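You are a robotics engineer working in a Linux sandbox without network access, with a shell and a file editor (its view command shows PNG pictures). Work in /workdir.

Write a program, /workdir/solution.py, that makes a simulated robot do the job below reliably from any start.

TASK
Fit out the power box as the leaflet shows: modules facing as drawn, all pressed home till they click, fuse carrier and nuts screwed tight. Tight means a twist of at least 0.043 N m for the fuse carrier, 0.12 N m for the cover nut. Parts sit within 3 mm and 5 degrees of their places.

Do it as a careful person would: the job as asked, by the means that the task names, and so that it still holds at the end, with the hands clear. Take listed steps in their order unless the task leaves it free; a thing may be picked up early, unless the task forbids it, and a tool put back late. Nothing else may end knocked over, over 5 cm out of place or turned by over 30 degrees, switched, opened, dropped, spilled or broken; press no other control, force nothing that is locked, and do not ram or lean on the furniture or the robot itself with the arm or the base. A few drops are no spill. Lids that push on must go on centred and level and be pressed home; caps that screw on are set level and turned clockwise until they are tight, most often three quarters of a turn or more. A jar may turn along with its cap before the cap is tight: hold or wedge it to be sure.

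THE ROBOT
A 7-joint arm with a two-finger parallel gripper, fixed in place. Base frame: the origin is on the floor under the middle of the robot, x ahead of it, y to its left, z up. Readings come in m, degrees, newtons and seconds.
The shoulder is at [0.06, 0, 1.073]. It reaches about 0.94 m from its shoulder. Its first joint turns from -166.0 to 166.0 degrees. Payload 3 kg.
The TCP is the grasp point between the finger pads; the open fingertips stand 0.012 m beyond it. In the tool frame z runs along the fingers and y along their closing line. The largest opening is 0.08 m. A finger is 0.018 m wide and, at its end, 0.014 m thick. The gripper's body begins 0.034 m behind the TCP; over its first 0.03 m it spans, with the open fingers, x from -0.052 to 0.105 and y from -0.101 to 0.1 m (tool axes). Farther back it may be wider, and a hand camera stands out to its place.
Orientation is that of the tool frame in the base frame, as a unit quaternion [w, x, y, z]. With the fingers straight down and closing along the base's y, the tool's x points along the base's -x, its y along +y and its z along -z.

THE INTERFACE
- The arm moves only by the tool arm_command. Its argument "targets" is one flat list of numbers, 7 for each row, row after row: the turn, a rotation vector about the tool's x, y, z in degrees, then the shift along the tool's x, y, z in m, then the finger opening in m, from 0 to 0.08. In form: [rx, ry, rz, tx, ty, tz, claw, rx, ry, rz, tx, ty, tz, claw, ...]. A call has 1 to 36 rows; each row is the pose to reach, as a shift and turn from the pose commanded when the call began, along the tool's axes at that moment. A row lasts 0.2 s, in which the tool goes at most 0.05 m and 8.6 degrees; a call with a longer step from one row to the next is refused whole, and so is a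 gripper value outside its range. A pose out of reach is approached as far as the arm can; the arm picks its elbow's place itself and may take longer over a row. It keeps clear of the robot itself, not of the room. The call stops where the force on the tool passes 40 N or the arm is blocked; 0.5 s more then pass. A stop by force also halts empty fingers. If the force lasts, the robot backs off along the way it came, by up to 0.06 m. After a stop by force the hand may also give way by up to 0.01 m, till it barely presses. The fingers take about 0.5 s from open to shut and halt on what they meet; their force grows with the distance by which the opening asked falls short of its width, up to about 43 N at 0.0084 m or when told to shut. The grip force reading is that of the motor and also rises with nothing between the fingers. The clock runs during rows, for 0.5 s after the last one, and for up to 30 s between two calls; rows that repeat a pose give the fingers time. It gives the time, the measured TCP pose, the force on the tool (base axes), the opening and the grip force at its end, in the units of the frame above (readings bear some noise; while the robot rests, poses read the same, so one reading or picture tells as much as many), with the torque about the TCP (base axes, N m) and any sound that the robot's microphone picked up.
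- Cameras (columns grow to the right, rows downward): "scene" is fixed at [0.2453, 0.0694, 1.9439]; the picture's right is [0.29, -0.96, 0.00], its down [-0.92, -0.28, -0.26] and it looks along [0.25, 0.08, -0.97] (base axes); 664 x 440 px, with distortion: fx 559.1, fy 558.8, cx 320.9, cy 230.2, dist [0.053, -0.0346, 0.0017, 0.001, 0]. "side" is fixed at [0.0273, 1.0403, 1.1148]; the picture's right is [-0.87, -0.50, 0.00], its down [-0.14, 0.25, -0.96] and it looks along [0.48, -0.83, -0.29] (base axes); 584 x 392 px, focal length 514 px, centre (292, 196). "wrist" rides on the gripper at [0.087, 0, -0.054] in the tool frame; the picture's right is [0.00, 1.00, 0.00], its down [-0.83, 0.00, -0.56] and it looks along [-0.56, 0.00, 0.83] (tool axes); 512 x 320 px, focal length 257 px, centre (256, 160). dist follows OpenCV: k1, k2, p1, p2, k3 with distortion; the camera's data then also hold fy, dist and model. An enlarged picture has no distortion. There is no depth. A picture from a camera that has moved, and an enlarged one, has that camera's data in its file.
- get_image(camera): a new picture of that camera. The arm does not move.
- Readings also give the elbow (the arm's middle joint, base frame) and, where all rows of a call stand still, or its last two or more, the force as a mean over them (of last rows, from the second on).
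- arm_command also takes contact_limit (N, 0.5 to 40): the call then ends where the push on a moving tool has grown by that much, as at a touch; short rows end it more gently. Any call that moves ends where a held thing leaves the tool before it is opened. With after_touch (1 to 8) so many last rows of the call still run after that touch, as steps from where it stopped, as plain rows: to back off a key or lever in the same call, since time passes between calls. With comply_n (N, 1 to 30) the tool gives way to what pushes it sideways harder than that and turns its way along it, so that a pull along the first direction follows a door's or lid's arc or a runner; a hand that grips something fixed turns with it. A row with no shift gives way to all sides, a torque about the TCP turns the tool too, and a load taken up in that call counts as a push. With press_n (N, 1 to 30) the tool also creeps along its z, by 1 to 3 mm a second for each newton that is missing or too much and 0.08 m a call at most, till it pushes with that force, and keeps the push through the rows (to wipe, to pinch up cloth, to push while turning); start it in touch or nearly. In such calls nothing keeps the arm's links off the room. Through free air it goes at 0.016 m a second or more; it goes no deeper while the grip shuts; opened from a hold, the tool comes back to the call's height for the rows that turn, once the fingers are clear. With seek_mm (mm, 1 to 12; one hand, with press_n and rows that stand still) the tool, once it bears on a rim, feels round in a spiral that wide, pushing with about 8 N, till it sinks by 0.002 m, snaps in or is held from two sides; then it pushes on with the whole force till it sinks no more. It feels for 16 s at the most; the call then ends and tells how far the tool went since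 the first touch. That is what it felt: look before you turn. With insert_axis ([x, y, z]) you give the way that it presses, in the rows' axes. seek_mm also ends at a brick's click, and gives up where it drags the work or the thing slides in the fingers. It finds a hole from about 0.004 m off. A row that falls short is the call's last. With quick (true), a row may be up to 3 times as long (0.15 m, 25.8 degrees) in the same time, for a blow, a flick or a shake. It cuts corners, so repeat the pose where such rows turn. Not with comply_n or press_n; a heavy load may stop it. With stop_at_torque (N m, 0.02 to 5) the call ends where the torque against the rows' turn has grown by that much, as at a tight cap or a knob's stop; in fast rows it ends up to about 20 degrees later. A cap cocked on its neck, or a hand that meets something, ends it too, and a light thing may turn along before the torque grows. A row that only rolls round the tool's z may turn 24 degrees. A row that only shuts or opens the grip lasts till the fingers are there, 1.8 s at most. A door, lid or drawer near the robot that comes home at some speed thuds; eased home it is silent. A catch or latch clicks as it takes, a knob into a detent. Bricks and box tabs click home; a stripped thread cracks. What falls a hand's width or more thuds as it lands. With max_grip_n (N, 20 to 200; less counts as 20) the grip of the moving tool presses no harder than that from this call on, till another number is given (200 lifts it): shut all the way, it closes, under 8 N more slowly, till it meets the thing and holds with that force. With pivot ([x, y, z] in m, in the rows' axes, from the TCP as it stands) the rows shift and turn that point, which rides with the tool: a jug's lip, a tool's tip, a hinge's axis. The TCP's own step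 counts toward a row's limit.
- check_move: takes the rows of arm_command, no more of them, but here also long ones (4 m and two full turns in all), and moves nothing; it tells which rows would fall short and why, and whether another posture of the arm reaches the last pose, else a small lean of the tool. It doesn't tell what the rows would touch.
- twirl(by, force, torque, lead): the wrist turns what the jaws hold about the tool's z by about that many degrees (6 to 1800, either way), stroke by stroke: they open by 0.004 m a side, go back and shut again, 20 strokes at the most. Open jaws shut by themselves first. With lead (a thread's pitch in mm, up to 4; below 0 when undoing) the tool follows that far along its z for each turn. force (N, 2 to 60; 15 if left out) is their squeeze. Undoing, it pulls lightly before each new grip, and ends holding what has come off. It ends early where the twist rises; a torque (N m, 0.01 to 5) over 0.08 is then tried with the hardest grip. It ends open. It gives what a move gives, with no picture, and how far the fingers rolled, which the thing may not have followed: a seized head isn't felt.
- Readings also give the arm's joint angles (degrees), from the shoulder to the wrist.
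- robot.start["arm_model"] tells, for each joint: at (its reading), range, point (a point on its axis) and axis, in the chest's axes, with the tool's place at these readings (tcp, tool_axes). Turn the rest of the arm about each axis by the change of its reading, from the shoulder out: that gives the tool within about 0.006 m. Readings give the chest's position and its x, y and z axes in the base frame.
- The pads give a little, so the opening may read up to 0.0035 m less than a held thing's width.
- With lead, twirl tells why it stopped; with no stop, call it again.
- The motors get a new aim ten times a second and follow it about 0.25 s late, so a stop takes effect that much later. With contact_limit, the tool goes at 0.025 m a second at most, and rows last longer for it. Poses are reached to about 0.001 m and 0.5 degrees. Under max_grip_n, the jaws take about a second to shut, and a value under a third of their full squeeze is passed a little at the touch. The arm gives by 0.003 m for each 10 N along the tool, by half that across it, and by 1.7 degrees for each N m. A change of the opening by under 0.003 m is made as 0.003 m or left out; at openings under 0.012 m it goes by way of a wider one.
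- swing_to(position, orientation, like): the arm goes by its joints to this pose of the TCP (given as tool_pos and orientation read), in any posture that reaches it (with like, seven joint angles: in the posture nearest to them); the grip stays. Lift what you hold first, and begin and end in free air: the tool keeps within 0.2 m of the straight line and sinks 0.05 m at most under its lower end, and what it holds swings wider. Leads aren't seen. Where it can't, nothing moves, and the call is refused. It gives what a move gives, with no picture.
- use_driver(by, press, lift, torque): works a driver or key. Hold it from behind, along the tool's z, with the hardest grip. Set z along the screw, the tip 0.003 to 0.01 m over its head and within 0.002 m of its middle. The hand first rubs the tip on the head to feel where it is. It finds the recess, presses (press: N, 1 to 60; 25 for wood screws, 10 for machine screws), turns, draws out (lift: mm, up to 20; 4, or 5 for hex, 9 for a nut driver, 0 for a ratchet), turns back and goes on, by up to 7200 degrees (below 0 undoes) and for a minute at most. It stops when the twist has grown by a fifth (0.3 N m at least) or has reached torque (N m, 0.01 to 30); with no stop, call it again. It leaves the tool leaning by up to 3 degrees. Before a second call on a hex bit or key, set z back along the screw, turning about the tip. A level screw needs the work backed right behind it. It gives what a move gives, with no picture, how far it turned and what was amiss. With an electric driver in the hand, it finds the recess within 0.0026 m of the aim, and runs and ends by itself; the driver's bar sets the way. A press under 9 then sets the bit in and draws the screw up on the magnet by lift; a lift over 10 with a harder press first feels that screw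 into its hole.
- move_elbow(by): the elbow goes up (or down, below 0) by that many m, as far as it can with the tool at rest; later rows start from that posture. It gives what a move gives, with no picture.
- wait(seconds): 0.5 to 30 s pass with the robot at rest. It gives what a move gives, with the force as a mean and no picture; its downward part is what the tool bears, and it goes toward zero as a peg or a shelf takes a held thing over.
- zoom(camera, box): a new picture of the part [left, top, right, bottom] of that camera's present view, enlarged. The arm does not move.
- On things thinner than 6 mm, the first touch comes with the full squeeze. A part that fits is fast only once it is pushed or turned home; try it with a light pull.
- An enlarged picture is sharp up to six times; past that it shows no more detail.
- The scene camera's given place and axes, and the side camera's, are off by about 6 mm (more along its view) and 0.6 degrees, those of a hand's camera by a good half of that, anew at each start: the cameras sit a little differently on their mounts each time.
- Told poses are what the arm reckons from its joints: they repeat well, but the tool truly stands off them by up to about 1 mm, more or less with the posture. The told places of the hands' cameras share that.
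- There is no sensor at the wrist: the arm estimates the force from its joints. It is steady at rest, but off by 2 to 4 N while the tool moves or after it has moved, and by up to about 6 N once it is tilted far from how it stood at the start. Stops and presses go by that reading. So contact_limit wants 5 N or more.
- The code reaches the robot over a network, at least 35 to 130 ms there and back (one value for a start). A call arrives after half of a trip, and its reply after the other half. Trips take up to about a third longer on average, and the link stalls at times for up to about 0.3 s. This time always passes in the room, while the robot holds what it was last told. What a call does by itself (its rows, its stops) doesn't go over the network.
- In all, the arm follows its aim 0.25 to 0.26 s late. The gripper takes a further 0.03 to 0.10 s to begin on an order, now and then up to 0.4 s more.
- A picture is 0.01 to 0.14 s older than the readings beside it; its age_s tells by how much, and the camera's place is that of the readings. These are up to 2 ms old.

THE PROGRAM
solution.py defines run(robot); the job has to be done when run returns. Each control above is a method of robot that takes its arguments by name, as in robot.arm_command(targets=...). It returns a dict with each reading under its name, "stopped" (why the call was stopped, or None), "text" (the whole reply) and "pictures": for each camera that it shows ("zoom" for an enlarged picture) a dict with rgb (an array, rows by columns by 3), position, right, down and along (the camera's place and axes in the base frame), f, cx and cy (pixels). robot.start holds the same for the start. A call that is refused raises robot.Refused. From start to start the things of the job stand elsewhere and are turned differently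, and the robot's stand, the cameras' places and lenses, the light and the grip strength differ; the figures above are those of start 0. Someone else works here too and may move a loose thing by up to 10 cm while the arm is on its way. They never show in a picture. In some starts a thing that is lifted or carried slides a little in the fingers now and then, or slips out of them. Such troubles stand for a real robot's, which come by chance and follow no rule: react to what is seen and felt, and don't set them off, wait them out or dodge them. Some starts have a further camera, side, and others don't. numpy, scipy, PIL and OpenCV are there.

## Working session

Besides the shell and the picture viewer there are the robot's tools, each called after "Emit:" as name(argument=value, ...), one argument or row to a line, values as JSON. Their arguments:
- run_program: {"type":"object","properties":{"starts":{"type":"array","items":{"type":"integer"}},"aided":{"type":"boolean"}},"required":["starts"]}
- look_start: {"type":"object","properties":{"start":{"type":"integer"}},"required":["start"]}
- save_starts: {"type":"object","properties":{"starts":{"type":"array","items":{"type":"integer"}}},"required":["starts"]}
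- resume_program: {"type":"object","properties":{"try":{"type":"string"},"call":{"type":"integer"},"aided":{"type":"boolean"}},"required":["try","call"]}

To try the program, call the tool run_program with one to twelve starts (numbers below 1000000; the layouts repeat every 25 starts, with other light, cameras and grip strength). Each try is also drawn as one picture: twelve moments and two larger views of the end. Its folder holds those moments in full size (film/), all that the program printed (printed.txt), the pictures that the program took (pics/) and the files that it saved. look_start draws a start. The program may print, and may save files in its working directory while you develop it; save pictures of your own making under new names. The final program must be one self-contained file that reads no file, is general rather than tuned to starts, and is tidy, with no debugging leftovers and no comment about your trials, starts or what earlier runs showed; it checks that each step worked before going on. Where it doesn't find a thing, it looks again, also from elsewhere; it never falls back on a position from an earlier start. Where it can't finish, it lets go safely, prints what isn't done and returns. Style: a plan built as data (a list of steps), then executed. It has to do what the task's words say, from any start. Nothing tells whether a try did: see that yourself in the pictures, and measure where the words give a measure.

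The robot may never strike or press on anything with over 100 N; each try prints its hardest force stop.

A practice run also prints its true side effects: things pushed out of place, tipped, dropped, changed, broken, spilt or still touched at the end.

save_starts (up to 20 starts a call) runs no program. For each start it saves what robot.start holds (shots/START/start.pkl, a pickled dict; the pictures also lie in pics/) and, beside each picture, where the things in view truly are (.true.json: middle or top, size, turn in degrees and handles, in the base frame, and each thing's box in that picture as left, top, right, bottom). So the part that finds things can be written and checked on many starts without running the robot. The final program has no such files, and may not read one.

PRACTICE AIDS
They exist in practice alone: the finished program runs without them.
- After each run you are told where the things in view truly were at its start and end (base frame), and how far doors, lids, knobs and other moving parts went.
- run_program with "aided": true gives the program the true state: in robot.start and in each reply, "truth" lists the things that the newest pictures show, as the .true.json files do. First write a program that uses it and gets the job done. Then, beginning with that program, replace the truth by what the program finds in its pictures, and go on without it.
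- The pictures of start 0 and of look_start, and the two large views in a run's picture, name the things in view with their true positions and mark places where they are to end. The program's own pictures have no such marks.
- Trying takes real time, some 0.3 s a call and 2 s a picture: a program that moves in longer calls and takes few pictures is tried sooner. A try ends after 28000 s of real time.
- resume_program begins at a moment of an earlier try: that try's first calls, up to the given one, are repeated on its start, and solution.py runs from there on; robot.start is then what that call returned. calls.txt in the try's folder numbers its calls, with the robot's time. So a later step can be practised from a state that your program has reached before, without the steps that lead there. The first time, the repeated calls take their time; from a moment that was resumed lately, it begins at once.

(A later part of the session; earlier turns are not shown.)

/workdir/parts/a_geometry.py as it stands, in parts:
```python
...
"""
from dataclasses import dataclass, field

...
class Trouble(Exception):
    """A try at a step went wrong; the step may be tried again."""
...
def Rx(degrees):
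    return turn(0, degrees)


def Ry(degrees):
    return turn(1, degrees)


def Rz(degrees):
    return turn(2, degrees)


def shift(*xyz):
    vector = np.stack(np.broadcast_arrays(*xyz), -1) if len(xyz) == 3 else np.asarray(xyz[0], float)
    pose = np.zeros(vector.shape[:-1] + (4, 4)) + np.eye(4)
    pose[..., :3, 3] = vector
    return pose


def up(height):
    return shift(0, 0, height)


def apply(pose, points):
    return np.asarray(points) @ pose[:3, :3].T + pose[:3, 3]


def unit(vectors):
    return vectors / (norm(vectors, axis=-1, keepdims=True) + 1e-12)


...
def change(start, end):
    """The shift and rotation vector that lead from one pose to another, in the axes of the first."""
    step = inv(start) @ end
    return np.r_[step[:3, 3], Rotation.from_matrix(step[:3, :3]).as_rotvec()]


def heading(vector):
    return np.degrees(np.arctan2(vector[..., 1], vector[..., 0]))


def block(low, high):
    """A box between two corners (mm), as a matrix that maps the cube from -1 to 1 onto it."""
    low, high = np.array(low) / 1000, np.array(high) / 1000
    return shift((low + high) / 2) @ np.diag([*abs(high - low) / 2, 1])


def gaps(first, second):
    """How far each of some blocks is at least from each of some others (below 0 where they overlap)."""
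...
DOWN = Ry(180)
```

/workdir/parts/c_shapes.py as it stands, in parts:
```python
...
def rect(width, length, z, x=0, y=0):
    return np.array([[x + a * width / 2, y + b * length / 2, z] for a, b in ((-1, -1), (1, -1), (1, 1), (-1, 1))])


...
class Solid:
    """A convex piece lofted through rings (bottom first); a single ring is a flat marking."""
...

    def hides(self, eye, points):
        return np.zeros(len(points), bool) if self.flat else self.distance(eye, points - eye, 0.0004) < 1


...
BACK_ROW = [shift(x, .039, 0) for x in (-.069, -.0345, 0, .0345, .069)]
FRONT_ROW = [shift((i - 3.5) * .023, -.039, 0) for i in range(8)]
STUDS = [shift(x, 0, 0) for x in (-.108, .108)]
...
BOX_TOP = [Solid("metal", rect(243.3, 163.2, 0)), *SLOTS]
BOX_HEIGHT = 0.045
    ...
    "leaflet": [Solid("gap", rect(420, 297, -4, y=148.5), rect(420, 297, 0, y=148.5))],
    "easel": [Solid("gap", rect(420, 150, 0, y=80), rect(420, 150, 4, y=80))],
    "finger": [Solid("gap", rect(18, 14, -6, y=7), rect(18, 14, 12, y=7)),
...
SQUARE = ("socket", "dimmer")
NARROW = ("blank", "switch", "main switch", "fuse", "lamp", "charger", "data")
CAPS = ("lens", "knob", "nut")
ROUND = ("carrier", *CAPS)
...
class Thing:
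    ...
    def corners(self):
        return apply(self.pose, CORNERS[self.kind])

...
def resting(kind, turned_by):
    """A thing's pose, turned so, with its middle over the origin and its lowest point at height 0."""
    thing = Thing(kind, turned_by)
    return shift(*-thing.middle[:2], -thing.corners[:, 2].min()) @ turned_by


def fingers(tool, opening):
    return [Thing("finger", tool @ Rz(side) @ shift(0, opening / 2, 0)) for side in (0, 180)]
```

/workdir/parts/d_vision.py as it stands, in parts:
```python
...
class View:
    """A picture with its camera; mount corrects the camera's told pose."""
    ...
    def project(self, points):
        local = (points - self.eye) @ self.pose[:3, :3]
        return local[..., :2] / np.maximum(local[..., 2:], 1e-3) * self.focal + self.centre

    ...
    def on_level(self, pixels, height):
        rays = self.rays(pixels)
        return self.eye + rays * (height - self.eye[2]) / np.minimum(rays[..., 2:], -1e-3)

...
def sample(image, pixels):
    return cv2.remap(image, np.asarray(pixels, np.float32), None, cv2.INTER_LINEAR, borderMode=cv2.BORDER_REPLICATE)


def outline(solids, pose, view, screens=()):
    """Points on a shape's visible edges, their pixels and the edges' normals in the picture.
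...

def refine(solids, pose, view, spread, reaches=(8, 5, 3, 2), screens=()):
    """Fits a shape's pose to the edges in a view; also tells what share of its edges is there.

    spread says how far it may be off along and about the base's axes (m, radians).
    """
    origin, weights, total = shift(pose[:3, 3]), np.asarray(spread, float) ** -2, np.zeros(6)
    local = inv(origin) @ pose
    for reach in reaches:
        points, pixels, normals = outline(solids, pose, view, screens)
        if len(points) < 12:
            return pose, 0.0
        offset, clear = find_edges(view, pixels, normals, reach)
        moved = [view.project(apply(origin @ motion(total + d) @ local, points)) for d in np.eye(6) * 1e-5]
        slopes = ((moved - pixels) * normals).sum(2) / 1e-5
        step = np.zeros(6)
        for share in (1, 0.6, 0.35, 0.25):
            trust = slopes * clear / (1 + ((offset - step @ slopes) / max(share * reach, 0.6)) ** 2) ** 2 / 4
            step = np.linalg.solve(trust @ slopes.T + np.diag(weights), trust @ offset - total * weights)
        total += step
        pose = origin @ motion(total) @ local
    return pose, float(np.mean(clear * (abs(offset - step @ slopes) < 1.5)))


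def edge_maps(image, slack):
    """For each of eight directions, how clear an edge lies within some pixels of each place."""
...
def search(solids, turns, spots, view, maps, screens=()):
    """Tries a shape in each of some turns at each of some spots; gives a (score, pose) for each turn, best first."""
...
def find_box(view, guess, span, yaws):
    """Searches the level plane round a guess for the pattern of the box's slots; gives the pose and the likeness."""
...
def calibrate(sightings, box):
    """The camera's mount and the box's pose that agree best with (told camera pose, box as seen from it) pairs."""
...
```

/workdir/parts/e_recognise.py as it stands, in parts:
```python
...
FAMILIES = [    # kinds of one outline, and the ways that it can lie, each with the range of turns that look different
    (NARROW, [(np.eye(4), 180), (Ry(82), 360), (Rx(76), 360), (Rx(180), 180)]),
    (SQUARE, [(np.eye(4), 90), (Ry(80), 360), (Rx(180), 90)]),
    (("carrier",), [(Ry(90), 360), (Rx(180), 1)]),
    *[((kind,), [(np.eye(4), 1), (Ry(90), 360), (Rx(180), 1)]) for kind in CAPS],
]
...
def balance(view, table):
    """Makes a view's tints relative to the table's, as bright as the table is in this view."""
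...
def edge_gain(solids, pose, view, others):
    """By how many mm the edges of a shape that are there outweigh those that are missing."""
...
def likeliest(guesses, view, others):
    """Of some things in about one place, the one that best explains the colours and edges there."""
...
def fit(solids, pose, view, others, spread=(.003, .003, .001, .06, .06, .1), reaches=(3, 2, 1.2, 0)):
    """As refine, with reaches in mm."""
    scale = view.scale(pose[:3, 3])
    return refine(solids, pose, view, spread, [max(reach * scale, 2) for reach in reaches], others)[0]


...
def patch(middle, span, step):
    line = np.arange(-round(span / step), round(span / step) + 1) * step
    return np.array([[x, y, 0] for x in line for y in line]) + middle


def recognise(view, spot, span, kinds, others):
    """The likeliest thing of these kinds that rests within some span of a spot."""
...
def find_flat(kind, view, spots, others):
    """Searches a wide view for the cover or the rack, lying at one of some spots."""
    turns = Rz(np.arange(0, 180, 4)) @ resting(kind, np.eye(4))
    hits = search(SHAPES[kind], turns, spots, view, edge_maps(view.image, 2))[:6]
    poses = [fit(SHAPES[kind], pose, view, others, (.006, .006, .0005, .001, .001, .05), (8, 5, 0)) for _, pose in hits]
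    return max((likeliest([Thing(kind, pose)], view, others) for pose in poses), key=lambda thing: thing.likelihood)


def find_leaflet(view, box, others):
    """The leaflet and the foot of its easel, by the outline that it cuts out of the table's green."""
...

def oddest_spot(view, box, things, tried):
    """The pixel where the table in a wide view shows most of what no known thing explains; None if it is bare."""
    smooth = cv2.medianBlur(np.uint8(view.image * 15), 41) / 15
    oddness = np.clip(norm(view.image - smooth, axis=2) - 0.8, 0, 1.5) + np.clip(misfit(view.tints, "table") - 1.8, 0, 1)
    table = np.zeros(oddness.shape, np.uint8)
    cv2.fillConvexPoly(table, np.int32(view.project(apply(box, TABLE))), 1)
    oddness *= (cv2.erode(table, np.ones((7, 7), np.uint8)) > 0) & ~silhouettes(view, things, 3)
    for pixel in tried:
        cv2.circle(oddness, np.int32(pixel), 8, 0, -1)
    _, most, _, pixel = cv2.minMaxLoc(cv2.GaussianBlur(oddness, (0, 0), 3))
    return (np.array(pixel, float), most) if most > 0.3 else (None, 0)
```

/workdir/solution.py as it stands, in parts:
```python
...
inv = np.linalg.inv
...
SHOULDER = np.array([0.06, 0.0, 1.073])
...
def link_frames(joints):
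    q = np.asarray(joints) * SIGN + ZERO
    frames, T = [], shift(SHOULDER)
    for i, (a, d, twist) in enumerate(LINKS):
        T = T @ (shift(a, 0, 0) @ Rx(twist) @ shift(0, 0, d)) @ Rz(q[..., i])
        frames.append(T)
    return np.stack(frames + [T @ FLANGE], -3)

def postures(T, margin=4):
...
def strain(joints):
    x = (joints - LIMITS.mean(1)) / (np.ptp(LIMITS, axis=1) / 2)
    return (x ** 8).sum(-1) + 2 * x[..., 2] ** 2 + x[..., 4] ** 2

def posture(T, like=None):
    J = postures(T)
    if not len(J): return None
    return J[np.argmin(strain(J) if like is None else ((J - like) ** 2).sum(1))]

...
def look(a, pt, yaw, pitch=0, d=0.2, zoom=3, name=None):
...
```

View /workdir/v/a.png

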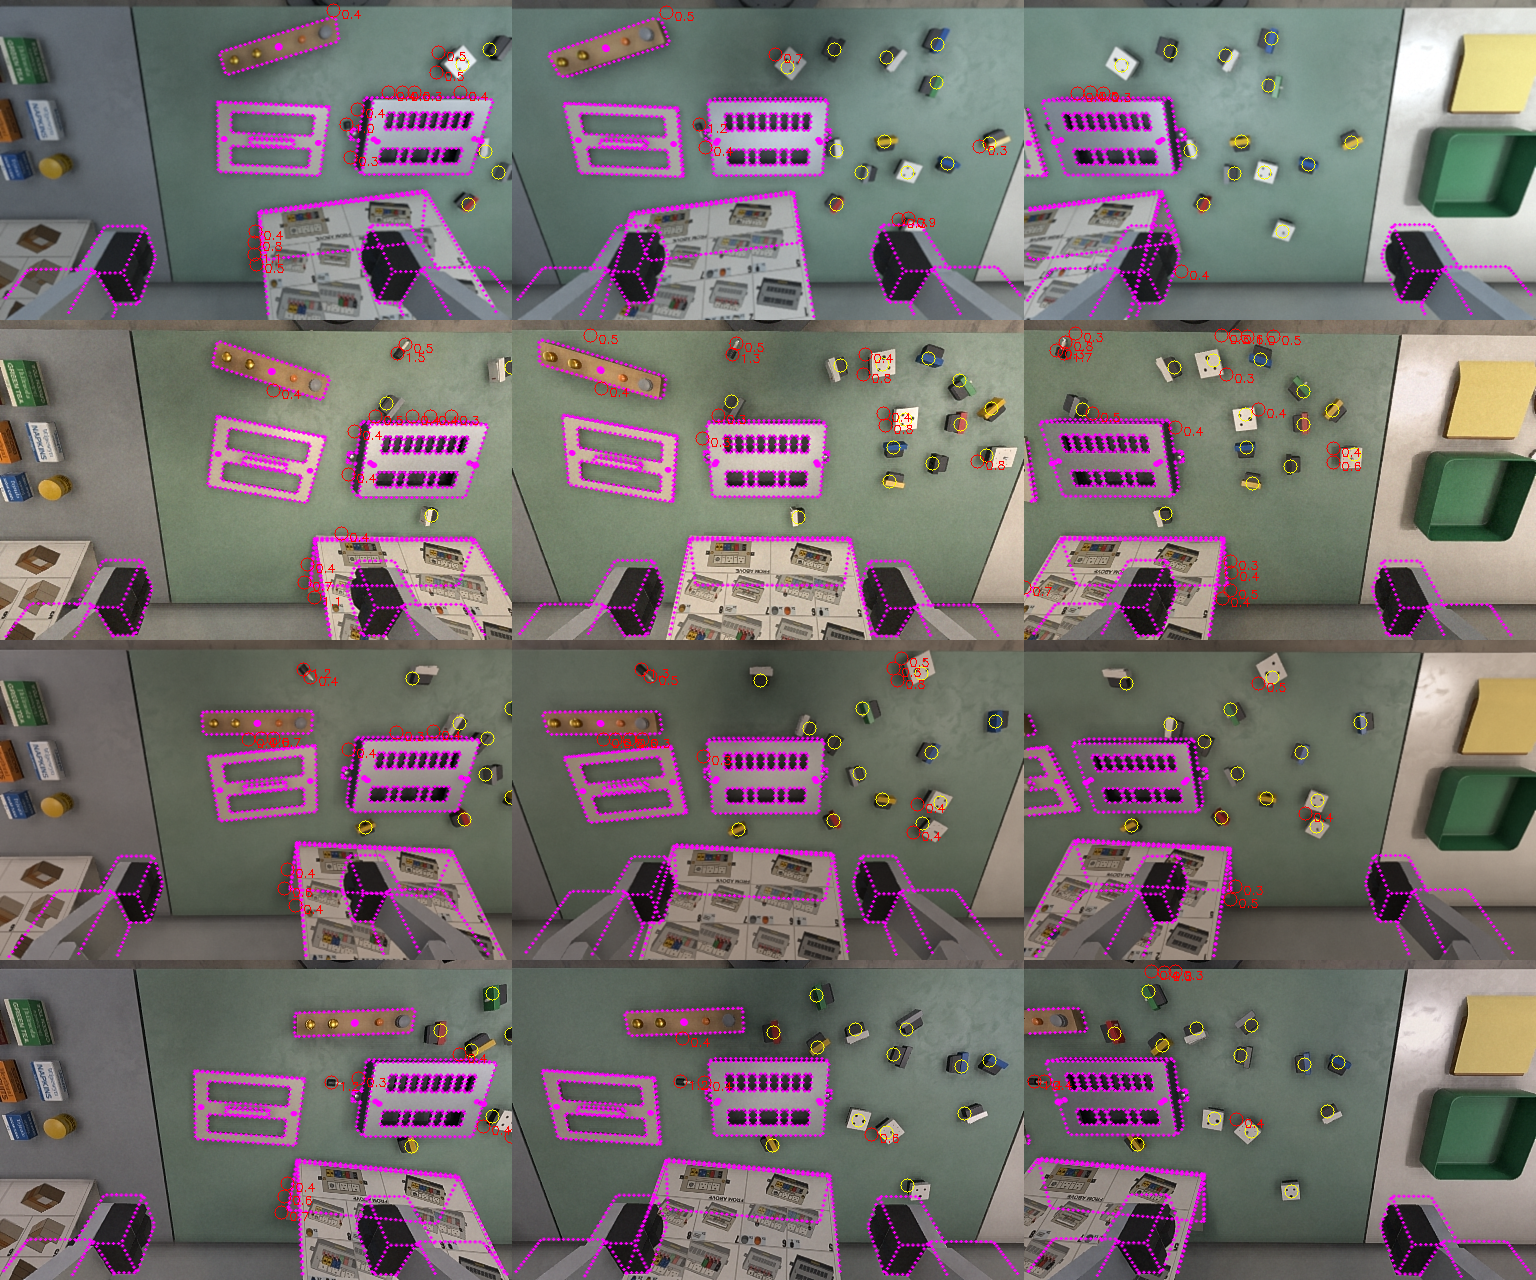

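```bash
cd /workdir && python - <<'E'
s=open('parts/c_shapes.py').read()
s=s.replace('''"easel": [Solid("gap", rect(420, 150, 0, y=80), rect(420, 150, 4, y=80))]''','''"easel": [Solid("gap", rect(424, 190, 0, y=98), rect(424, 190, 6, y=98))]''')
s=s.replace('''    def hides(self''','''    def moved(self, pose):
        solid, turned_by = copy(self), pose[:3, :3].T
        solid.points, solid.normals = apply(pose, self.points), self.normals @ turned_by
        solid.edges = np.concatenate([apply(pose, self.edges[:, :2]), self.edges[:, 2:] @ turned_by], 1)
        solid.offsets = self.offsets + solid.normals @ pose[:3, 3]
        return solid

    def hides(self''')
open('parts/c_shapes.py','w').write(s)
s=open('parts/a_geometry.py').read()
s=s.replace('from dataclasses import dataclass, field','from copy import copy\nfrom dataclasses import dataclass')
s=s.replace('''def heading(''','''def apart(start, end):
    """The distance and the angle between two poses."""
    six = change(start, end)
    return norm(six[:3]), np.degrees(norm(six[3:]))


def heading(''')
open('parts/a_geometry.py','w').write(s)
s=open('parts/d_vision.py').read()
s=s.replace('''def refine(solids, pose, view, spread, reaches=(8, 5, 3, 2), screens=()):''','''def refine(solids, pose, view, spread, reaches, screens=(), axes=np.eye(4)):''')
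s=s.replace('''    spread says how far it may be off along and about the base's axes (m, radians).
    """
    origin, weights, total = shift(pose[:3, 3]), np.asarray(spread, float) ** -2, np.zeros(6)
''','''    spread says how far it may be off along and about some axes (m, radians); reaches are in pixels.
    """
    origin, weights, total = shift(pose[:3, 3] - axes[:3, 3]) @ axes, np.asarray(spread, float) ** -2, np.zeros(6)
''')
open('parts/d_vision.py','w').write(s)
s=open('parts/e_recognise.py').read()
s=s.replace('''def oddest_spot(view, box, things, tried):
    """The pixel where the table in a wide view shows most of what no known thing explains; None if it is bare."""''','''def oddest_spot(view, box, things, tried):
    """The pixel where the table in a wide view shows most of what no known thing explains, and how much."""''')
s=s.replace('''    return (np.array(pixel, float), most) if most > 0.3 else (None, 0)''','''    return np.array(pixel, float), most''')
open('parts/e_recognise.py','w').write(s)
E
cat > parts/f_hand.py <<'E'


# ---------------------------------------------------------------- moving

ROBOT_BLOCKS = [    # which of link_frames carries it, and the block, with a margin
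    (3, block((-148, -65, -65), (65, 134, 121))), (4, block((-65, -65, -275), (65, 140, 62))),
    (5, block((-56, -60, -52), (140, 90, 64))), (7, block((-48, -90, -160), (48, 90, -100))),
    (7, block((-23, -107, -128), (23, 107, -31))), (7, block((-55, -21, -85), (-25, 21, -41))),
    (7, block((25, -8, -100), (83, 8, -67))), (7, CAMERA @ block((-17, -9, -26), (17, 22, 6))),
]
ROOM_BLOCKS = np.array([    # from the box: the table, the wall, and whatever stands on the benches to both sides
    block((-1500, -255, -100), (1500, 445, -45)), block((-1500, 445, -100), (1500, 500, 1500)),
    block((660, -255, -100), (1500, 445, 75)), block((-1500, -255, -100), (-660, 445, 75)),
])


def arm_blocks(joints):
    frames = link_frames(joints)
    return np.array([frames[index] @ shape for index, shape in ROBOT_BLOCKS])


def blocks_of(things):
    return np.concatenate([thing.blocks for thing in things])


class Arm:
    """The robot's controls, in terms of poses."""

    def __init__(self, robot):
        self.robot, self.reading = robot, robot.start
        self.opening, self.heard = robot.start["width"], ""

    @property
    def pose(self):
        pose = shift(self.reading["tool_pos"])
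        pose[:3, :3] = Rotation.from_quat(np.roll(self.reading["orientation"], -1)).as_matrix()
        return pose

    @property
    def joints(self):
        return np.array(self.reading["joint angles"])

    @property
    def width(self):
        return self.reading["width"]

    @property
    def force(self):
        return np.array(self.reading["wrist_force"])

    def call(self, control, **arguments):
        try:
            self.reading = getattr(self.robot, control)(**arguments)
        except self.robot.Refused as refusal:
            raise Trouble(f"{control} was refused: {refusal}") from refusal
        self.heard += str(self.reading.get("heard") or "")
        return self.reading["stopped"]

    def move(self, pose, step=0.03, rest=0, **options):
        """Goes straight to a pose, in rows of some length, and rests for some more; tells why it was stopped, if so."""
        six = change(self.pose, pose)
        count = int(np.clip(np.ceil(max(norm(six[:3]) / step, np.degrees(norm(six[3:])) / 6)), 1, 36 - rest))
        shares = [*np.arange(1, count + 1) / count, *[1] * rest]
        rows = [[*np.degrees(six[3:]) * share, *six[:3] * share, self.opening] for share in shares]
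        return self.call("arm_command", targets=np.ravel(rows).tolist(), **options)

    def glide(self, pose, **options):
        """A move that is to meet nothing."""
        if stopped := self.move(pose, **options):
            raise Trouble(f"the hand was stopped: {stopped}")

    def grip(self, opening):
        self.opening = float(np.clip(opening, 0, 0.08))
        self.move(self.pose)

    def swing(self, joints):
        """Goes by the joints, in pieces where the tool would leave the straight line by much."""
        halfway = (self.joints + joints) / 2
        start, middle, end = self.pose, link_frames(halfway)[-1], link_frames(joints)[-1]
        if norm((middle - (start + end) / 2)[:3, 3]) > 0.12 or middle[2, 3] < min(start[2, 3], end[2, 3]) - 0.025:
            self.swing(halfway)
        if stopped := self.call("swing_to", position=end[:3, 3].tolist(), like=joints.tolist(),
                                orientation=np.roll(Rotation.from_matrix(end[:3, :3]).as_quat(), 1).tolist()):
            raise Trouble(f"the hand was stopped: {stopped}")

    def picture(self, middle=None, half=160):
        """The wrist camera's picture, or the part of it that reaches half so many pixels up and down from a middle."""
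        if middle is None:
            return self.robot.get_image(camera="wrist")["pictures"]["wrist"]
        half = np.clip(half, 27, 160) * np.array([1.6, 1])
        middle = np.clip(middle, half, [512, 320] - half)
        return self.robot.zoom(camera="wrist", box=np.r_[middle - half, middle + half].tolist())["pictures"]["zoom"]
E
cat > parts/g_bench.py <<'E'


# ---------------------------------------------------------------- the bench and what is on it

FINDABLE = {"carrier": 350, "lens": 250, "nut": 300, "knob": 400, "cover": 12000, "rack": 12000,      # least likelihoods
            **dict.fromkeys(NARROW, 800), **dict.fromkeys(SQUARE, 1400)}


def aim(point, yaw, pitch, distance):
    """The tool pose from which the wrist camera sees a point just over its picture's middle."""
    return shift(point) @ Rz(yaw) @ DOWN @ Ry(pitch) @ shift(-apply(CAMERA, unit(np.array([0, -.175, 1])) * distance))


def raised(pose, lift):
    """A pose higher up and nearer to the middle of the arm's reach."""
    outward = (pose[:3, 3] - SHOULDER) * [1, 1, 0]
    return shift(unit(outward) * np.clip(0.5 - norm(outward), -lift, lift)) @ up(lift) @ pose


class Bench:
    """Knows where things are, looks for them, and moves the hand among them."""

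    def __init__(self, arm, kinds):
        self.arm, self.wanted = arm, list(kinds)
        self.mount, self.tint = np.eye(4), np.zeros(3)
        self.box, self.things = None, []
        self.held = None        # a Thing whose pose is in the tool frame

    @property
    def table(self):
        return self.box[2, 3] - BOX_HEIGHT

    def others(self, thing=None):
        return [other for other in self.things if other is not thing]

    def screens(self, thing=None):
        return self.others(thing) + fingers(self.arm.pose, self.arm.width)

    def obstacles(self, thing=None):
        return np.concatenate([self.box @ ROOM_BLOCKS, blocks_of(self.others(thing))])

    def view(self, point=None, radius=0.0):
        """The wrist camera's view, enlarged to some radius round a point if one is given."""
        if point is None:
            return balance(View(self.arm.picture(), self.mount), self.tint)
        local = apply(inv(self.arm.pose @ CAMERA @ self.mount), point)
        picture = self.arm.picture(local[:2] / local[2] * 257 + [256, 160], radius / local[2] * 257)
        return balance(View(picture, self.mount), self.tint)

    def is_free(self, route):
        """Whether the robot and what it holds keep their distance from everything on a way through some postures."""
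        obstacles = self.obstacles()
        carried = blocks_of(fingers(np.eye(4), self.arm.width) + [self.held] * bool(self.held))
        way = np.vstack([np.linspace(a, b, int(abs(b - a).max() / 3) + 2) for a, b in zip(route, route[1:])])
        room = np.array([gaps(np.concatenate([arm_blocks(q), link_frames(q)[-1] @ carried]), obstacles).min() for q in way])
        from_ends = [room[end] - 0.003 + 0.001 * abs(way - way[end]).max(1) for end in (0, -1)]
        return (room > np.minimum(np.minimum(*from_ends), 0.02)).all()

    def travel(self, pose, like=None):
        """Swings the tool to a pose in free air, as low as is safe."""
        start, goal = self.arm.joints, posture(pose, like)
        if goal is None:
            raise Trouble("a pose is out of reach")
        routes = [[goal]]
        for lift in (0.05, 0.12, 0.2, 0.32):
            first, last = posture(raised(self.arm.pose, lift), start), posture(raised(pose, lift), goal)
            routes += [[first, goal], [last, goal], [first, last, goal]]
        for route in routes:
            if all(joints is not None for joints in route) and self.is_free([start, *route]):
                for joints in route:
                    self.arm.swing(joints)
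                return
        raise Trouble("there is no free way to a pose")

    def can_travel(self, pose):
        try:
            self.travel(pose)
        except Trouble:
            return False
        return True

    def locate_box(self):
        """Looks round for the box, then measures it and the camera's mount from several sides."""
        facing = heading(self.arm.pose[:3, 3] - SHOULDER)
        for azimuth in sorted((-80, -45, 0, 45, 80), key=lambda a: abs(a - facing) + 200 * (abs(a) > 45)):
            ahead = shift(*SHOULDER[:2], 0) @ Rz(azimuth)
            self.arm.swing(posture(ahead @ shift(.38, 0, 1.2) @ DOWN @ Ry(5)))
            box, likeness = find_box(self.view(), ahead @ shift(.55, 0, .785) @ Rz(-90), 0.4, np.arange(-90, 91, 3))
            if likeness > 0.7:
                break
        else:
            raise Trouble("the box is not to be seen")
        self.box, sightings = box, []
        self.things = [Thing("box", box, mounted=True)]
        self.things += [Thing("leaflet", box @ shift(x, 0.09, -BOX_HEIGHT) @ Rx(60)) for x in (-0.2, 0.2)]
        for yaw, pitch in ((0, -10), (-70, 35), (90, -5), (90, 45), (-60, 0), (0, 30), (50, 20)):
            if len(sightings) < 4 and self.can_travel(aim(box[:3, 3], heading(box[:3, 3] - SHOULDER) + yaw, pitch, 0.32)):
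                view = View(self.arm.picture([256, 115], 115), self.mount)
                seen, _ = find_box(view, self.box, 0.025, np.arange(-4, 5))
                seen, quality = refine(BOX_TOP, seen, view, [.01] * 3 + [.05] * 3, (5, 4, 3, 2, 2))
                if quality > 0.5:
                    sightings.append((view.told, inv(view.pose) @ seen))
                    self.mount, self.box, error = calibrate(sightings, self.box)
        if len(sightings) < 3 or error > 0.003:
            raise Trouble("the views of the box don't agree")
        self.things[0].pose = self.box

    def lookout(self, x, y):
        """The tool pose for a wide view of the table from over a place (from the box), with its near edge at the top."""
        outward = (apply(self.box, [x, y, 0]) - SHOULDER) * [1, 1, 0]
        eye = SHOULDER * [1, 1, 0] + unit(outward) * np.clip(norm(outward), 0.27, 0.53) + [0, 0, self.table + 0.58]
        lean = np.degrees(np.arctan2(-0.275 - apply(inv(self.box), eye)[1], 0.58)) + 32
        return shift(eye) @ Rz(heading(self.box[:, 1])) @ DOWN @ Ry(34.2 - lean) @ shift(-CAMERA[:3, 3])

    def note(self, thing):
        """Takes in a thing that was seen, if it is likely enough; of each kind only as many stay as the job has."""
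        if thing.likelihood < FINDABLE[thing.kind]:
            return False
        self.things.append(thing)
        kinds = ("fuse", "blank") if thing.kind in ("fuse", "blank") else (thing.kind,)
        alike = [other for other in self.things if other.kind in kinds and not other.mounted]
        if len(alike) > max(sum(map(self.wanted.count, kinds)), 1):
            self.things.remove(min(alike, key=lambda other: other.likelihood))
        return thing in self.things

    def scan(self, x, least):
        """Finds what lies on the part of the table round some x; least is how odd a spot has to be for a closer look."""
        wide, tried = self.view(), []
        if not any(thing.kind == "easel" for thing in self.things):
            self.tint = np.median(sample(wide.tints, wide.project(apply(self.box, patch([0, 0, -BOX_HEIGHT], .24, .02)))[None])[0], 0)
            wide = self.view()
            self.things = self.things[:1] + find_leaflet(wide, self.box, self.things[:1] + fingers(self.arm.pose, self.arm.width))
        for kind in ("cover", "rack"):
            if kind in (*self.wanted, "rack") and not any(thing.kind == kind for thing in self.things):
                thing = find_flat(kind, wide, apply(self.box, patch([x, 0, -BOX_HEIGHT], 0.27, 0.006)), self.screens())
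                if self.note(thing) and kind == "rack":
                    self.scan_rack(thing)
        while len(tried) < 30:
            pixel, oddness = oddest_spot(wide, self.box, self.screens(), tried)
            if oddness < least:
                break
            tried.append(pixel)
            spot = wide.on_level(pixel, self.table + 0.015)
            if abs(apply(inv(self.box), spot)[0] - x) < 0.42:
                self.note(recognise(self.view(spot, 0.06), spot - [0, 0, 0.015], 0.026, self.wanted, self.screens()))

    def scan_rack(self, rack):
        for x in (-0.09, -0.045, 0.045, 0.09):
            if set(CAPS) & set(self.wanted):
                spot = apply(rack.pose, [x, 0, 0])
                self.note(recognise(self.view(spot, 0.04), spot, 0.012, set(CAPS) & set(self.wanted), self.screens()))

    def survey(self, aside=0.0, least=0.75):
        """Forgets the loose things and finds them anew, from three lookouts that are moved aside by so much."""
        self.arm.grip(0.08)
        first = True
        for x in (0, 0.36, -0.36):
            if self.can_travel(self.lookout(x + aside, abs(aside) - 0.16)):
                if first:
                    self.things, first = [thing for thing in self.things if thing.mounted or thing.kind == "leaflet"], False
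                self.scan(x + aside, least)

    def loose(self, kind):
        """The loose part of a kind that is nearest to the robot; looks again, also from elsewhere, if none is known."""
        alike = ("fuse", "blank") if kind in ("fuse", "blank") else (kind,)
        for search_again in ((0.0, 0.75), (0.12, 0.5), (-0.12, 0.35), None):
            parts = [thing for thing in self.things if thing.kind in alike and not thing.mounted]
            parts = [thing for thing in parts if thing.kind == kind or thing.tilt > 20]
            if parts:
                return min(parts, key=lambda thing: (thing.kind != kind, norm(thing.middle - SHOULDER)))
            if search_again:
                self.survey(*search_again)
        raise Trouble(f"the {kind} is not to be found")

    def observe(self, part):
        """Looks closely at a loose part; gives it as it lies now, or None, forgetting it, if it isn't there."""
        view, others = self.view(part.middle, part.radius + 0.022), self.screens(part)
        spot = np.r_[part.middle[:2], part.corners[:, 2].min()]
        if part.kind == "cover":
            seen = likeliest([Thing("cover", fit(part.solids, part.pose, view, others, (.004, .004, .001, .002, .002, .03), (6, 4, 2, 0)))], view, others)
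        else:
            kinds = next(family for family, _ in FAMILIES if part.kind in family)
            seen = recognise(view, spot, 0.014, set(kinds) & set(self.wanted), others)
        self.things.remove(part)
        return seen if self.note(seen) else None
E
cat > parts/h_handling.py <<'E'


# ---------------------------------------------------------------- taking and setting down

HOVER = 0.09
GRIP_HEIGHTS = {**dict.fromkeys(NARROW + SQUARE, .0135), "carrier": .015, "lens": .0145, "knob": .015, "nut": .0175, "cover": .0255}


@dataclass
class Grasp:
    """A way to take a part: the tool's pose, what the jaws will span, and the posture over it."""
    tool: np.ndarray
    width: float
    opening: float
    above: np.ndarray
    cost: float


def span_along(thing, axis):
    """Where along an axis the gripped piece of a thing begins and ends."""
    pieces = thing.solids[-1:] if thing.kind == "cover" else thing.solids[:1] if thing.kind in ROUND else thing.solids
    ends = [apply(thing.pose, piece.points) @ axis + side * piece.rounding for piece in pieces for side in (-1, 1)]
    return np.concatenate(ends).min(), np.concatenate(ends).max()


def upright_grips(kind):
    """The tool's poses, from a part, in which it is mounted."""
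    return up(GRIP_HEIGHTS[kind]) @ Rz(np.arange(0, 360, 15 if kind in ROUND else 180)) @ DOWN


def leaning_grips(part, floor):
    """Tool poses with the jaws level on two opposite sides of a part, at various leans, clear of the floor under it."""
    centre = apply(part.pose, [0, 0, {"cover": .021, "carrier": .008}.get(part.kind, .007)])
    if part.kind in ROUND and abs(part.pose[2, 2]) > 0.9:
        lines = [(Rz(yaw)[:3, 0], centre) for yaw in range(0, 180, 30)]
    elif part.kind in ROUND:
        lines = [(np.cross(part.pose[:3, 2], [0, 0, 1]), centre)]
    elif part.kind == "cover":
        lines = [(part.pose[:3, 1], centre)]
    else:
        lines = [(part.pose[:3, 1], centre), (part.pose[:3, 0], centre), (part.pose[:3, 2], part.middle)]
    for axis, point in lines:
        if abs(axis[2]) < 0.35:
            for side in (-90, 90):
                for pitch in (0, 15, -15, 25, -25, 35, -35, 45, 52, 60):
                    tool = shift(point) @ Rz(heading(axis) + side) @ DOWN @ Ry(pitch) @ up(-0.003)
                    lowest = fingers(tool, 0)[0].corners[:, 2].min()
                    yield up(max(floor + 0.0025 - lowest, 0)) @ tool


class Handler(Bench):
    """Picks parts up, and turns them over on the table until they can be taken the way that they are mounted."""

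    def approach(self, tool, opening, part=None):
        """The posture over a tool pose from which the hand comes straight down to it, and its cost; None if it can't."""
        joints = posture(tool)
        above = None if joints is None else posture(up(HOVER) @ tool, joints)
        if above is None or abs(above - joints).max() > 45:
            return None
        obstacles = self.obstacles(part)
        hand = gaps(np.concatenate([arm_blocks(joints), arm_blocks(above)]), obstacles).min()
        tips = gaps(blocks_of(fingers(tool, opening)), obstacles[1:]).min()
        if min(hand, tips) > 0.0005:
            return above, (strain(joints) + strain(above)) / 2 + 0.01 / (hand + 0.005) + 0.004 / (tips + 0.003)
        return None

    def grasp(self, part, tool):
        """The Grasp for a tool pose, centred between the part's sides; None if there is no room for it."""
        closing = tool[:3, 1]
        low, high = span_along(part, closing)
        tool = shift(closing * ((low + high) / 2 - tool[:3, 3] @ closing)) @ tool
        for slack, cost in ((0.014, 0), (0.007, 1)):
            if way := self.approach(tool, high - low + slack, part):
                turning = apart(self.arm.pose, tool)[1]
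                return Grasp(tool, high - low, high - low + slack, way[0], way[1] + cost + 0.7 * (turning > 12) + turning / 300)
        return None

    def grasps(self, part, tools):
        return sorted(filter(None, (self.grasp(part, tool) for tool in tools)), key=lambda grasp: grasp.cost)

    def delivery(self, kind, in_hand, width, place):
        """For a part that is held so: its pose at its place, the posture over it and the cost; None if there is none."""
        turns = range(0, 360, 15) if kind in ROUND else (0,) if kind in ("socket", "dimmer", "switch", "main switch", "data") else (0, 180)
        ways = [(place @ Rz(yaw), self.approach(place @ Rz(yaw) @ inv(in_hand), width + 0.008)) for yaw in turns]
        return min(((pose, *way) for pose, way in ways if way), key=lambda option: option[2], default=None)

    def final_grasp(self, part, place):
        """The best Grasp with which a part can go straight to its place; None if there is none."""
        tools = list(part.pose @ upright_grips(part.kind)) if part.tilt < 12 else []
        if part.kind == "carrier" and part.tilt < 135:
            tools = leaning_grips(part, part.corners[:, 2].min())
        options = []
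        for grasp in self.grasps(part, tools):
            if len(options) < 4 and (way := self.delivery(part.kind, inv(grasp.tool) @ part.pose, grasp.width, place)):
                options.append((grasp.cost + way[2], grasp))
        return min(options, key=lambda option: option[0], default=(0, None))[1]

    def open_spots(self, part):
        """Some places on the table, well within reach, with much room round them and not far from the part."""
        spots = apply(self.box, [[x, y, -BOX_HEIGHT] for x in np.arange(-.5, .51, .025) for y in np.arange(-.175, .3, .025)])
        room = gaps(shift(spots) @ block((-1, -1, 1), (1, 1, 60)), blocks_of(self.others(part))).min(1) - part.radius
        reach = norm((spots - SHOULDER)[:, :2], axis=1)
        cost = 0.04 / np.clip(room, 1e-4, 0.12) + 8 * np.maximum(abs(reach - 0.5) - 0.1, 0) + norm(spots - part.middle, axis=1)
        chosen = []
        for i in np.argsort(cost):
            if room[i] > 0.01 and len(chosen) < 5 and all(norm(spots[i] - spot) > 0.06 for spot in chosen):
                chosen.append(spots[i])
        return chosen

    def regrasp(self, part):
        """A Grasp, and a pose on the open table to set the part down in: as nearly upright as one move can make it."""
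        grasps, spots = self.grasps(part, leaning_grips(part, part.corners[:, 2].min())), self.open_spots(part)
        rests = [np.eye(4)] if part.kind != "carrier" else []
        if part.kind != "cover":
            rests += [*Ry([90, -90] if part.kind in ROUND else [81, -81]), *([] if part.kind in ROUND else Rx([75, -75]))]
        for rest in [*rests, part.pose]:
            options = []
            for grasp in grasps:
                in_hand = inv(grasp.tool) @ part.pose
                tool = resting(part.kind, rest) @ inv(in_hand)
                pitch = np.degrees(np.arctan2(tool[2, 0], -tool[2, 2]))
                if abs(tool[2, 1]) < 0.3 and -40 < pitch < 62 and len(options) < 60:
                    for rank, spot in enumerate(spots):
                        for yaw in heading(spot - SHOULDER) - heading(tool[:, 1]) + 90 + np.arange(-120, 151, 30):
                            pose = shift(spot) @ Rz(yaw) @ resting(part.kind, rest)
                            if way := self.approach(pose @ inv(in_hand), grasp.width + 0.014, part):
                                turning = abs(way[0] - grasp.above).max()
                                options.append((grasp.cost + way[1] + 0.2 * rank + turning / 150, grasp, pose))
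            if options:
                return min(options, key=lambda option: option[0])[1:]
        raise Trouble(f"there is no way to take the {part.kind}")

    def pick(self, part, grasp):
        """From over the part: comes down on it, grips it and lifts it."""
        self.arm.opening = grasp.opening
        self.arm.glide(up(0.04) @ grasp.tool)
        self.arm.move(grasp.tool, step=0.004, contact_limit=8)
        if apart(self.arm.pose, grasp.tool)[0] > 0.005:
            raise Trouble(f"the hand met something on its way down to the {part.kind}")
        self.arm.grip(0)
        if not -0.006 < self.arm.width - grasp.width < 0.003:
            raise Trouble(f"the jaws missed the {part.kind}")
        self.things.remove(part)
        self.held = Thing(part.kind, inv(self.arm.pose) @ part.pose)
        self.held.pose[1, 3] = (inv(grasp.tool) @ part.pose)[1, 3]
        self.arm.glide(up(HOVER) @ self.arm.pose, step=0.02)

    def look_in_hand(self, view):
        """Measures how the part sits between the jaws; it may have slid along the pads or turned on them."""
        tool, held, screens = self.arm.pose, self.held, fingers(self.arm.pose, self.arm.width + 0.002)
        if self.arm.width < 0.006:
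            raise Trouble(f"the {held.kind} has left the hand")
        middle = held.middle
        turns = shift(-tool[:3, 3]) @ tool @ Ry(np.arange(-24, 25, 4)) @ shift(-middle) @ held.pose
        spots = apply(tool, patch([0, 0, 0], 0.01, 0.001)[:, [0, 2, 1]] + middle)
        hits = search(held.solids, turns, spots, view, edge_maps(view.image, view.scale(spots[0])), screens)
        scale, fits = view.scale(spots[0]), []
        for guess in [tool @ held.pose, *[pose for _, pose in hits[:3]]]:
            pose, _ = refine(held.solids, guess, view, (.002, .001, .002, .015, .08, .015), [2 * scale, 1.2 * scale, 2.5, 2], screens, tool)
            distance, angle = apart(tool @ held.pose, pose)
            fits.append((edge_gain(held.solids, pose, view, screens) - 800 * distance - 0.3 * angle, pose))
        held.pose = inv(tool) @ max(fits, key=lambda option: option[0])[1]

    def hand_view(self):
        picture = self.arm.picture() if self.held.kind == "cover" else self.arm.picture([256, 225], 95)
        return balance(View(picture, self.mount), self.tint)

    def ease(self, idle):
        """Takes the push off the tool; idle is the force that was read in free air."""
        for _ in range(4):
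            push = self.arm.force - idle
            if norm(push) < 4:
                break
            self.arm.move(shift(push * [1.2e-4, 1.2e-4, 3e-4]) @ self.arm.pose, rest=1)

    def release(self, slack):
        self.arm.grip(self.arm.width + slack)
        self.held = None

    def set_down(self, pose):
        """Sets the held part down in a pose on the table and draws back."""
        self.travel(up(HOVER) @ pose @ inv(self.held.pose))
        self.look_in_hand(self.hand_view())
        tool, part = pose @ inv(self.held.pose), Thing(self.held.kind, pose, np.inf)
        self.arm.glide(up(0.008) @ tool, rest=1)
        idle = self.arm.force
        self.arm.move(up(-0.004) @ tool, step=0.0015, contact_limit=6)
        self.ease(idle)
        self.release(0.014)
        self.things.append(part)
        self.arm.glide(up(HOVER) @ tool, step=0.02)
        return part

    def fetch(self, kind, place):
        """Ends with a part of this kind in the hand, held so that it can go to its place."""
        part = None
        for _ in range(12):
            fresh = part is not None and part.kind == kind
            part = part if fresh else self.loose(kind)
            grasp, rest = self.final_grasp(part, place), None
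            if grasp is None:
                grasp, rest = self.regrasp(part)
            distance, angle = apart(self.arm.pose, up(HOVER) @ grasp.tool)
            if distance > 0.025 or angle > 12:
                self.travel(up(HOVER) @ grasp.tool, grasp.above)
            elif fresh:
                self.pick(part, grasp)
                if rest is None:
                    return
                part = self.set_down(rest)
            part = self.observe(part)
            if part and part.tilt > 20 and {kind, part.kind} == {"fuse", "blank"}:
                part.kind = kind
        raise Trouble(f"the {kind} could not be brought into the hand")
E
cat > parts/i_fitting.py <<'E'


# ---------------------------------------------------------------- fitting

@dataclass
class Step:
    """A part, its place from the box, how far over that it first meets its seat, and how it is made fast."""
    kind: str
    place: np.ndarray
    entry: float
    finish: str
    torque: float = 0.0


class Fitter(Handler):
    """Mounts parts on the box."""

    def sight_box(self, view):
        """The box's pose as it shows in a view, by its own edges and those of the parts on it."""
        mounted = [thing for thing in self.things if thing.mounted and thing.kind in GRIP_HEIGHTS]
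        solids = BOX_TOP + [solid.moved(inv(self.box) @ thing.pose) for thing in mounted for solid in thing.solids if solid.paint != "body"]
        screens = fingers(self.arm.pose, self.arm.width) + [Thing(self.held.kind, self.arm.pose @ self.held.pose)] * 1 if self.held else fingers(self.arm.pose, self.arm.width)
        return refine(solids, self.box, view, (.002, .002, .002, .004, .004, .008), (5, 4, 3, 2), screens)[0]

    def align(self, seat, height):
        """Holds the part some height over its seat (from the box), as seen together; gives the tool's pose when seated."""
        for _ in range(4):
            self.look_in_hand(self.hand_view())
            tool = self.sight_box(self.view()) @ seat @ inv(self.held.pose)
            off, angle = (tool - self.arm.pose)[:3, 3] + [0, 0, height], apart(tool, self.arm.pose)[1]
            if norm(off[:2]) < 0.0006 and angle < 1:
                break
            self.arm.glide(up(height) @ tool, rest=2)
        return tool

    def insert(self, step):
        """Brings the held part to its place and lets it in until it bears on its catch or thread."""
        way = self.delivery(step.kind, self.held.pose, self.arm.width, self.box @ step.place)
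        if way is None:
            raise Trouble(f"the {step.kind} can't reach its place")
        pose, above, _ = way
        self.travel(up(HOVER) @ pose @ inv(self.held.pose), above)
        self.look_in_hand(self.hand_view())
        height = step.entry + 0.007
        self.arm.glide(up(height) @ pose @ inv(self.held.pose), rest=2)
        tool = self.align(inv(self.box) @ pose, height)
        idle = self.arm.force
        self.arm.move(up(-0.001) @ tool, step=0.002, contact_limit=7)
        print("  touch at %.1f" % ((self.arm.pose - tool)[2, 3] * 1000), self.arm.force - idle)
        return tool, idle, pose

    def snap(self, step, tool, idle):
        for force in (15, 22, 30):
            self.arm.move(self.arm.pose, rest=6, press_n=force)
            print("  press", force, "%.1f" % ((self.arm.pose - tool)[2, 3] * 1000), self.arm.force - idle, self.arm.heard)
            if "snap" in self.arm.heard:
                return
        for _ in range(4):
            self.arm.move(up(-0.001) @ self.arm.pose, rest=1)
            print("  more", "%.1f" % ((self.arm.pose - tool)[2, 3] * 1000), self.arm.force - idle, self.arm.heard)
            if "snap" in self.arm.heard:
                return

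    def fit_part(self, step):
        self.fetch(step.kind, self.box @ step.place)
        self.arm.heard = ""
        tool, idle, pose = self.insert(step)
        if step.finish == "snap":
            self.snap(step, tool, idle)
        self.ease(idle)
        self.release(0.008)
        self.things.append(Thing(step.kind, pose, mounted=True))
        self.wanted.remove(step.kind)
        self.arm.glide(up(HOVER) @ tool, step=0.02)


PLAN = [
    *[Step(kind, place, 0.020, "snap") for kind, place in zip(("socket", "switch", "socket", "switch", "dimmer"), BACK_ROW)],
    *[Step(kind, place, 0.020, "snap") for kind, place in
      zip(("fuse", "blank", "main switch", "lamp", "charger", "charger", "data", "data"), FRONT_ROW)],
    Step("carrier", FRONT_ROW[0] @ up(0.012), 0.022, "screw", 0.043),
    Step("lens", FRONT_ROW[3] @ up(0.012), 0.006, "snap"),
    Step("knob", BACK_ROW[4] @ up(0.012), 0.009, "snap"),
    Step("cover", np.eye(4), 0.017, "lay"),
    *[Step("nut", stud @ up(0.008), 0.009, "screw", 0.12) for stud in STUDS],
]


def run(robot):
    fitter = Fitter(Arm(robot), [step.kind for step in PLAN])
    fitter.locate_box()
    fitter.survey()
    for step in PLAN[:13]:
        fitter.fit_part(step)
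E
cat > dev/hooks.py <<'E'


# ================================================================ development hooks
import pickle, time, os, traceback, base64
np.set_printoptions(suppress=True, linewidth=200, precision=1)
LOG = open('log.txt', 'w'); DEV = dict(calls=0, pics=0, f=None, t0=time.time())
say = print
def print(*a):
    f = DEV['f']; say('[%d %.0fs]' % (DEV['calls'], f.arm.reading['time'] if f else 0), *a, file=LOG, flush=True)
def xyzy(T): return np.r_[np.round(T[:3,3]*1000,1), np.round(Rotation.from_matrix(T[:3,:3]).as_euler('ZYX',degrees=True),1)].tolist()
def wrap(cls, name, after=None, before=None):
    old = getattr(cls, name)
    def new(self, *a, **k):
        m = before(self, *a, **k) if before else None
        r = old(self, *a, **k)
        if after: after(self, r, m, *a, **k)
        return r
    setattr(cls, name, new)
def overlay(view, items, text, screens=()):
    im = np.uint8(view.rgb[:, :, ::-1]).copy()
    for solids, pose in items:
        for p in outline(solids, pose, view, screens)[1]: cv2.circle(im, tuple(np.round(p*16).astype(int)), 12, (255,0,255), -1, cv2.LINE_AA, 4)
    cv2.putText(im, '%d %s' % (DEV['calls'], text), (4, 20), 0, .7, (0,255,255), 2)
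    cv2.imwrite('o%04d_%s.jpg' % (DEV['calls'], text.split()[0]), im)
def _call(self, r, m, control, **k):
    DEV['calls'] += 1; t = self.reading['text']; head = t[:t.find('time:')].strip().replace('\n', ' ')
    if head or self.reading.get('heard'): print('     >', control, head[:260], '|', self.reading.get('heard') or '')
wrap(Arm, 'call', _call)
def _pic(self, r, m, *a):
    DEV['calls'] += 1; f = DEV['f']
    if KEEP: pickle.dump(dict(r, tool=self.pose, width=self.width, mount=f.mount, tint=f.tint, box=f.box, things=[(t.kind, t.pose, t.mounted) for t in f.things], held=f.held and (f.held.kind, f.held.pose)), open('p%04d.pkl' % DEV['calls'], 'wb'))
wrap(Arm, 'picture', _pic)
def _view(self, r, m, *a): DEV['view'] = r
wrap(Bench, 'view', _view)
def _note(self, r, m, thing):
    if thing.kind not in ('cover', 'rack') or r:
        print('   saw', thing.kind, round(thing.likelihood), xyzy(inv(self.box) @ thing.pose), '' if r else 'REJECTED')
        overlay(DEV['view'], [(thing.solids, thing.pose)], 'saw %s %d' % (thing.kind, thing.likelihood), self.screens(thing))
wrap(Bench, 'note', _note)
wrap(Bench, 'locate_box', lambda s, r, m: print('box', xyzy(s.box), 'mount', xyzy(s.mount)))
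wrap(Bench, 'survey', lambda s, r, m, *a: print('SURVEY', a, 'missing', [k for k in set(s.wanted) if sum(t.kind == k and not t.mounted for t in s.things) < s.wanted.count(k)]))
def _hand(self, r, m, view):
    d = change(self.held.pose @ inv(m), np.eye(4)); sc = fingers(self.arm.pose, self.arm.width + .002)
    print('   in hand', xyzy(inv(self.held.pose)), 'moved', -d[:3]*1000, -np.degrees(d[3:]), 'gain %.0f' % edge_gain(self.held.solids, self.arm.pose @ self.held.pose, view, sc))
    overlay(view, [(self.held.solids, self.arm.pose @ self.held.pose)], 'hand', sc)
wrap(Handler, 'look_in_hand', _hand, lambda s, v: s.held.pose.copy())
wrap(Handler, 'pick', lambda s, r, m, part, g: print('  picked', part.kind, 'width %.1f of %.1f' % (s.arm.width*1000, g.width*1000), 'pitch %.0f cost %.1f' % (np.degrees(np.arctan2(g.tool[2,0], -g.tool[2,2])), g.cost)))
wrap(Handler, 'set_down', lambda s, r, m, pose: print('  set down', xyzy(inv(s.box) @ pose), 'pitch %.0f' % np.degrees(np.arctan2(s.arm.pose[2,0], -s.arm.pose[2,2]))))
def _sight(self, r, m, view):
    print('   box seen', xyzy(inv(self.box) @ r))
    overlay(view, [(BOX_TOP + [s.moved(inv(self.box) @ t.pose) for t in self.things if t.mounted and t.kind in GRIP_HEIGHTS for s in t.solids], r)], 'box', fingers(self.arm.pose, self.arm.width) + ([Thing(self.held.kind, self.arm.pose @ self.held.pose)] if self.held else []))
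wrap(Fitter, 'sight_box', _sight)
def _state(self, step):
    print('STEP', [i for i, s in enumerate(PLAN) if s is step][0], step.kind, 'real %.0f' % (time.time() - DEV['t0']))
    st = {k: v for k, v in self.__dict__.items() if k not in ('arm', 'things', 'held')}
    pickle.dump((st, [dict(t.__dict__) for t in self.things], self.arm.opening, DEV['calls']), open('state%02d.pkl' % [i for i, s in enumerate(PLAN) if s is step][0], 'wb'))
wrap(Fitter, 'fit_part', before=_state)
_init = Bench.__init__
def _newinit(self, *a): _init(self, *a); DEV['f'] = self
Bench.__init__ = _newinit
def restore(robot, blob):
    st, things, opening, DEV['calls'] = pickle.loads(base64.b64decode(blob))
    f = Fitter(Arm(robot), []); f.__dict__.update(st); f.things = [Thing(**t) for t in things]; f.arm.opening = opening
    return f
real_run = run
def run(robot):
    try: (dev_run if 'dev_run' in globals() else real_run)(robot)
    except Exception: print(traceback.format_exc()); say('CRASH', traceback.format_exc()[-300:])
    print('END real %.0f' % (time.time() - DEV['t0']))
KEEP = True
E
cat > mk.sh <<'E'
#!/bin/bash
# mk.sh [extra files...]: development build
cd /workdir; cat parts/*.py dev/hooks.py "$@" > solution.py; python -c "compile(open('solution.py').read(),'s','exec')"
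E
chmod +x mk.sh; ./mk.sh; cat dev/mont.py; cat runs/011_start1/calls.txt | head -5
```

```text
import sys, cv2, numpy as np
def mont(files, out, cols=3, w=640):
    ims=[]
    for f in files:
        im = cv2.imread(f) if isinstance(f,str) else f
        im = cv2.resize(im,(w,int(round(im.shape[0]*w/im.shape[1]))),interpolation=cv2.INTER_CUBIC if w>im.shape[1] else cv2.INTER_AREA)
        if isinstance(f,str): cv2.putText(im,f.split('/')[-1][:-4],(4,16),0,0.55,(0,255,255),1,cv2.LINE_AA)
        ims.append(im)
    h=max(i.shape[0] for i in ims)
    ims=[np.pad(i,((0,h-i.shape[0]),(0,0),(0,0))) for i in ims]
    while len(ims)%cols: ims.append(ims[0]*0)
    cv2.imwrite(out,np.vstack([np.hstack(ims[i:i+cols]) for i in range(0,len(ims),cols)]))
if __name__=='__main__':
    mont(sys.argv[3:], '/workdir/v/a.png', int(sys.argv[1]), int(sys.argv[2]))
1 2.1 s swing_to
2 2.2 s get_image
3 4.6 s swing_to
4 4.7 s zoom
5 7.6 s swing_to
```

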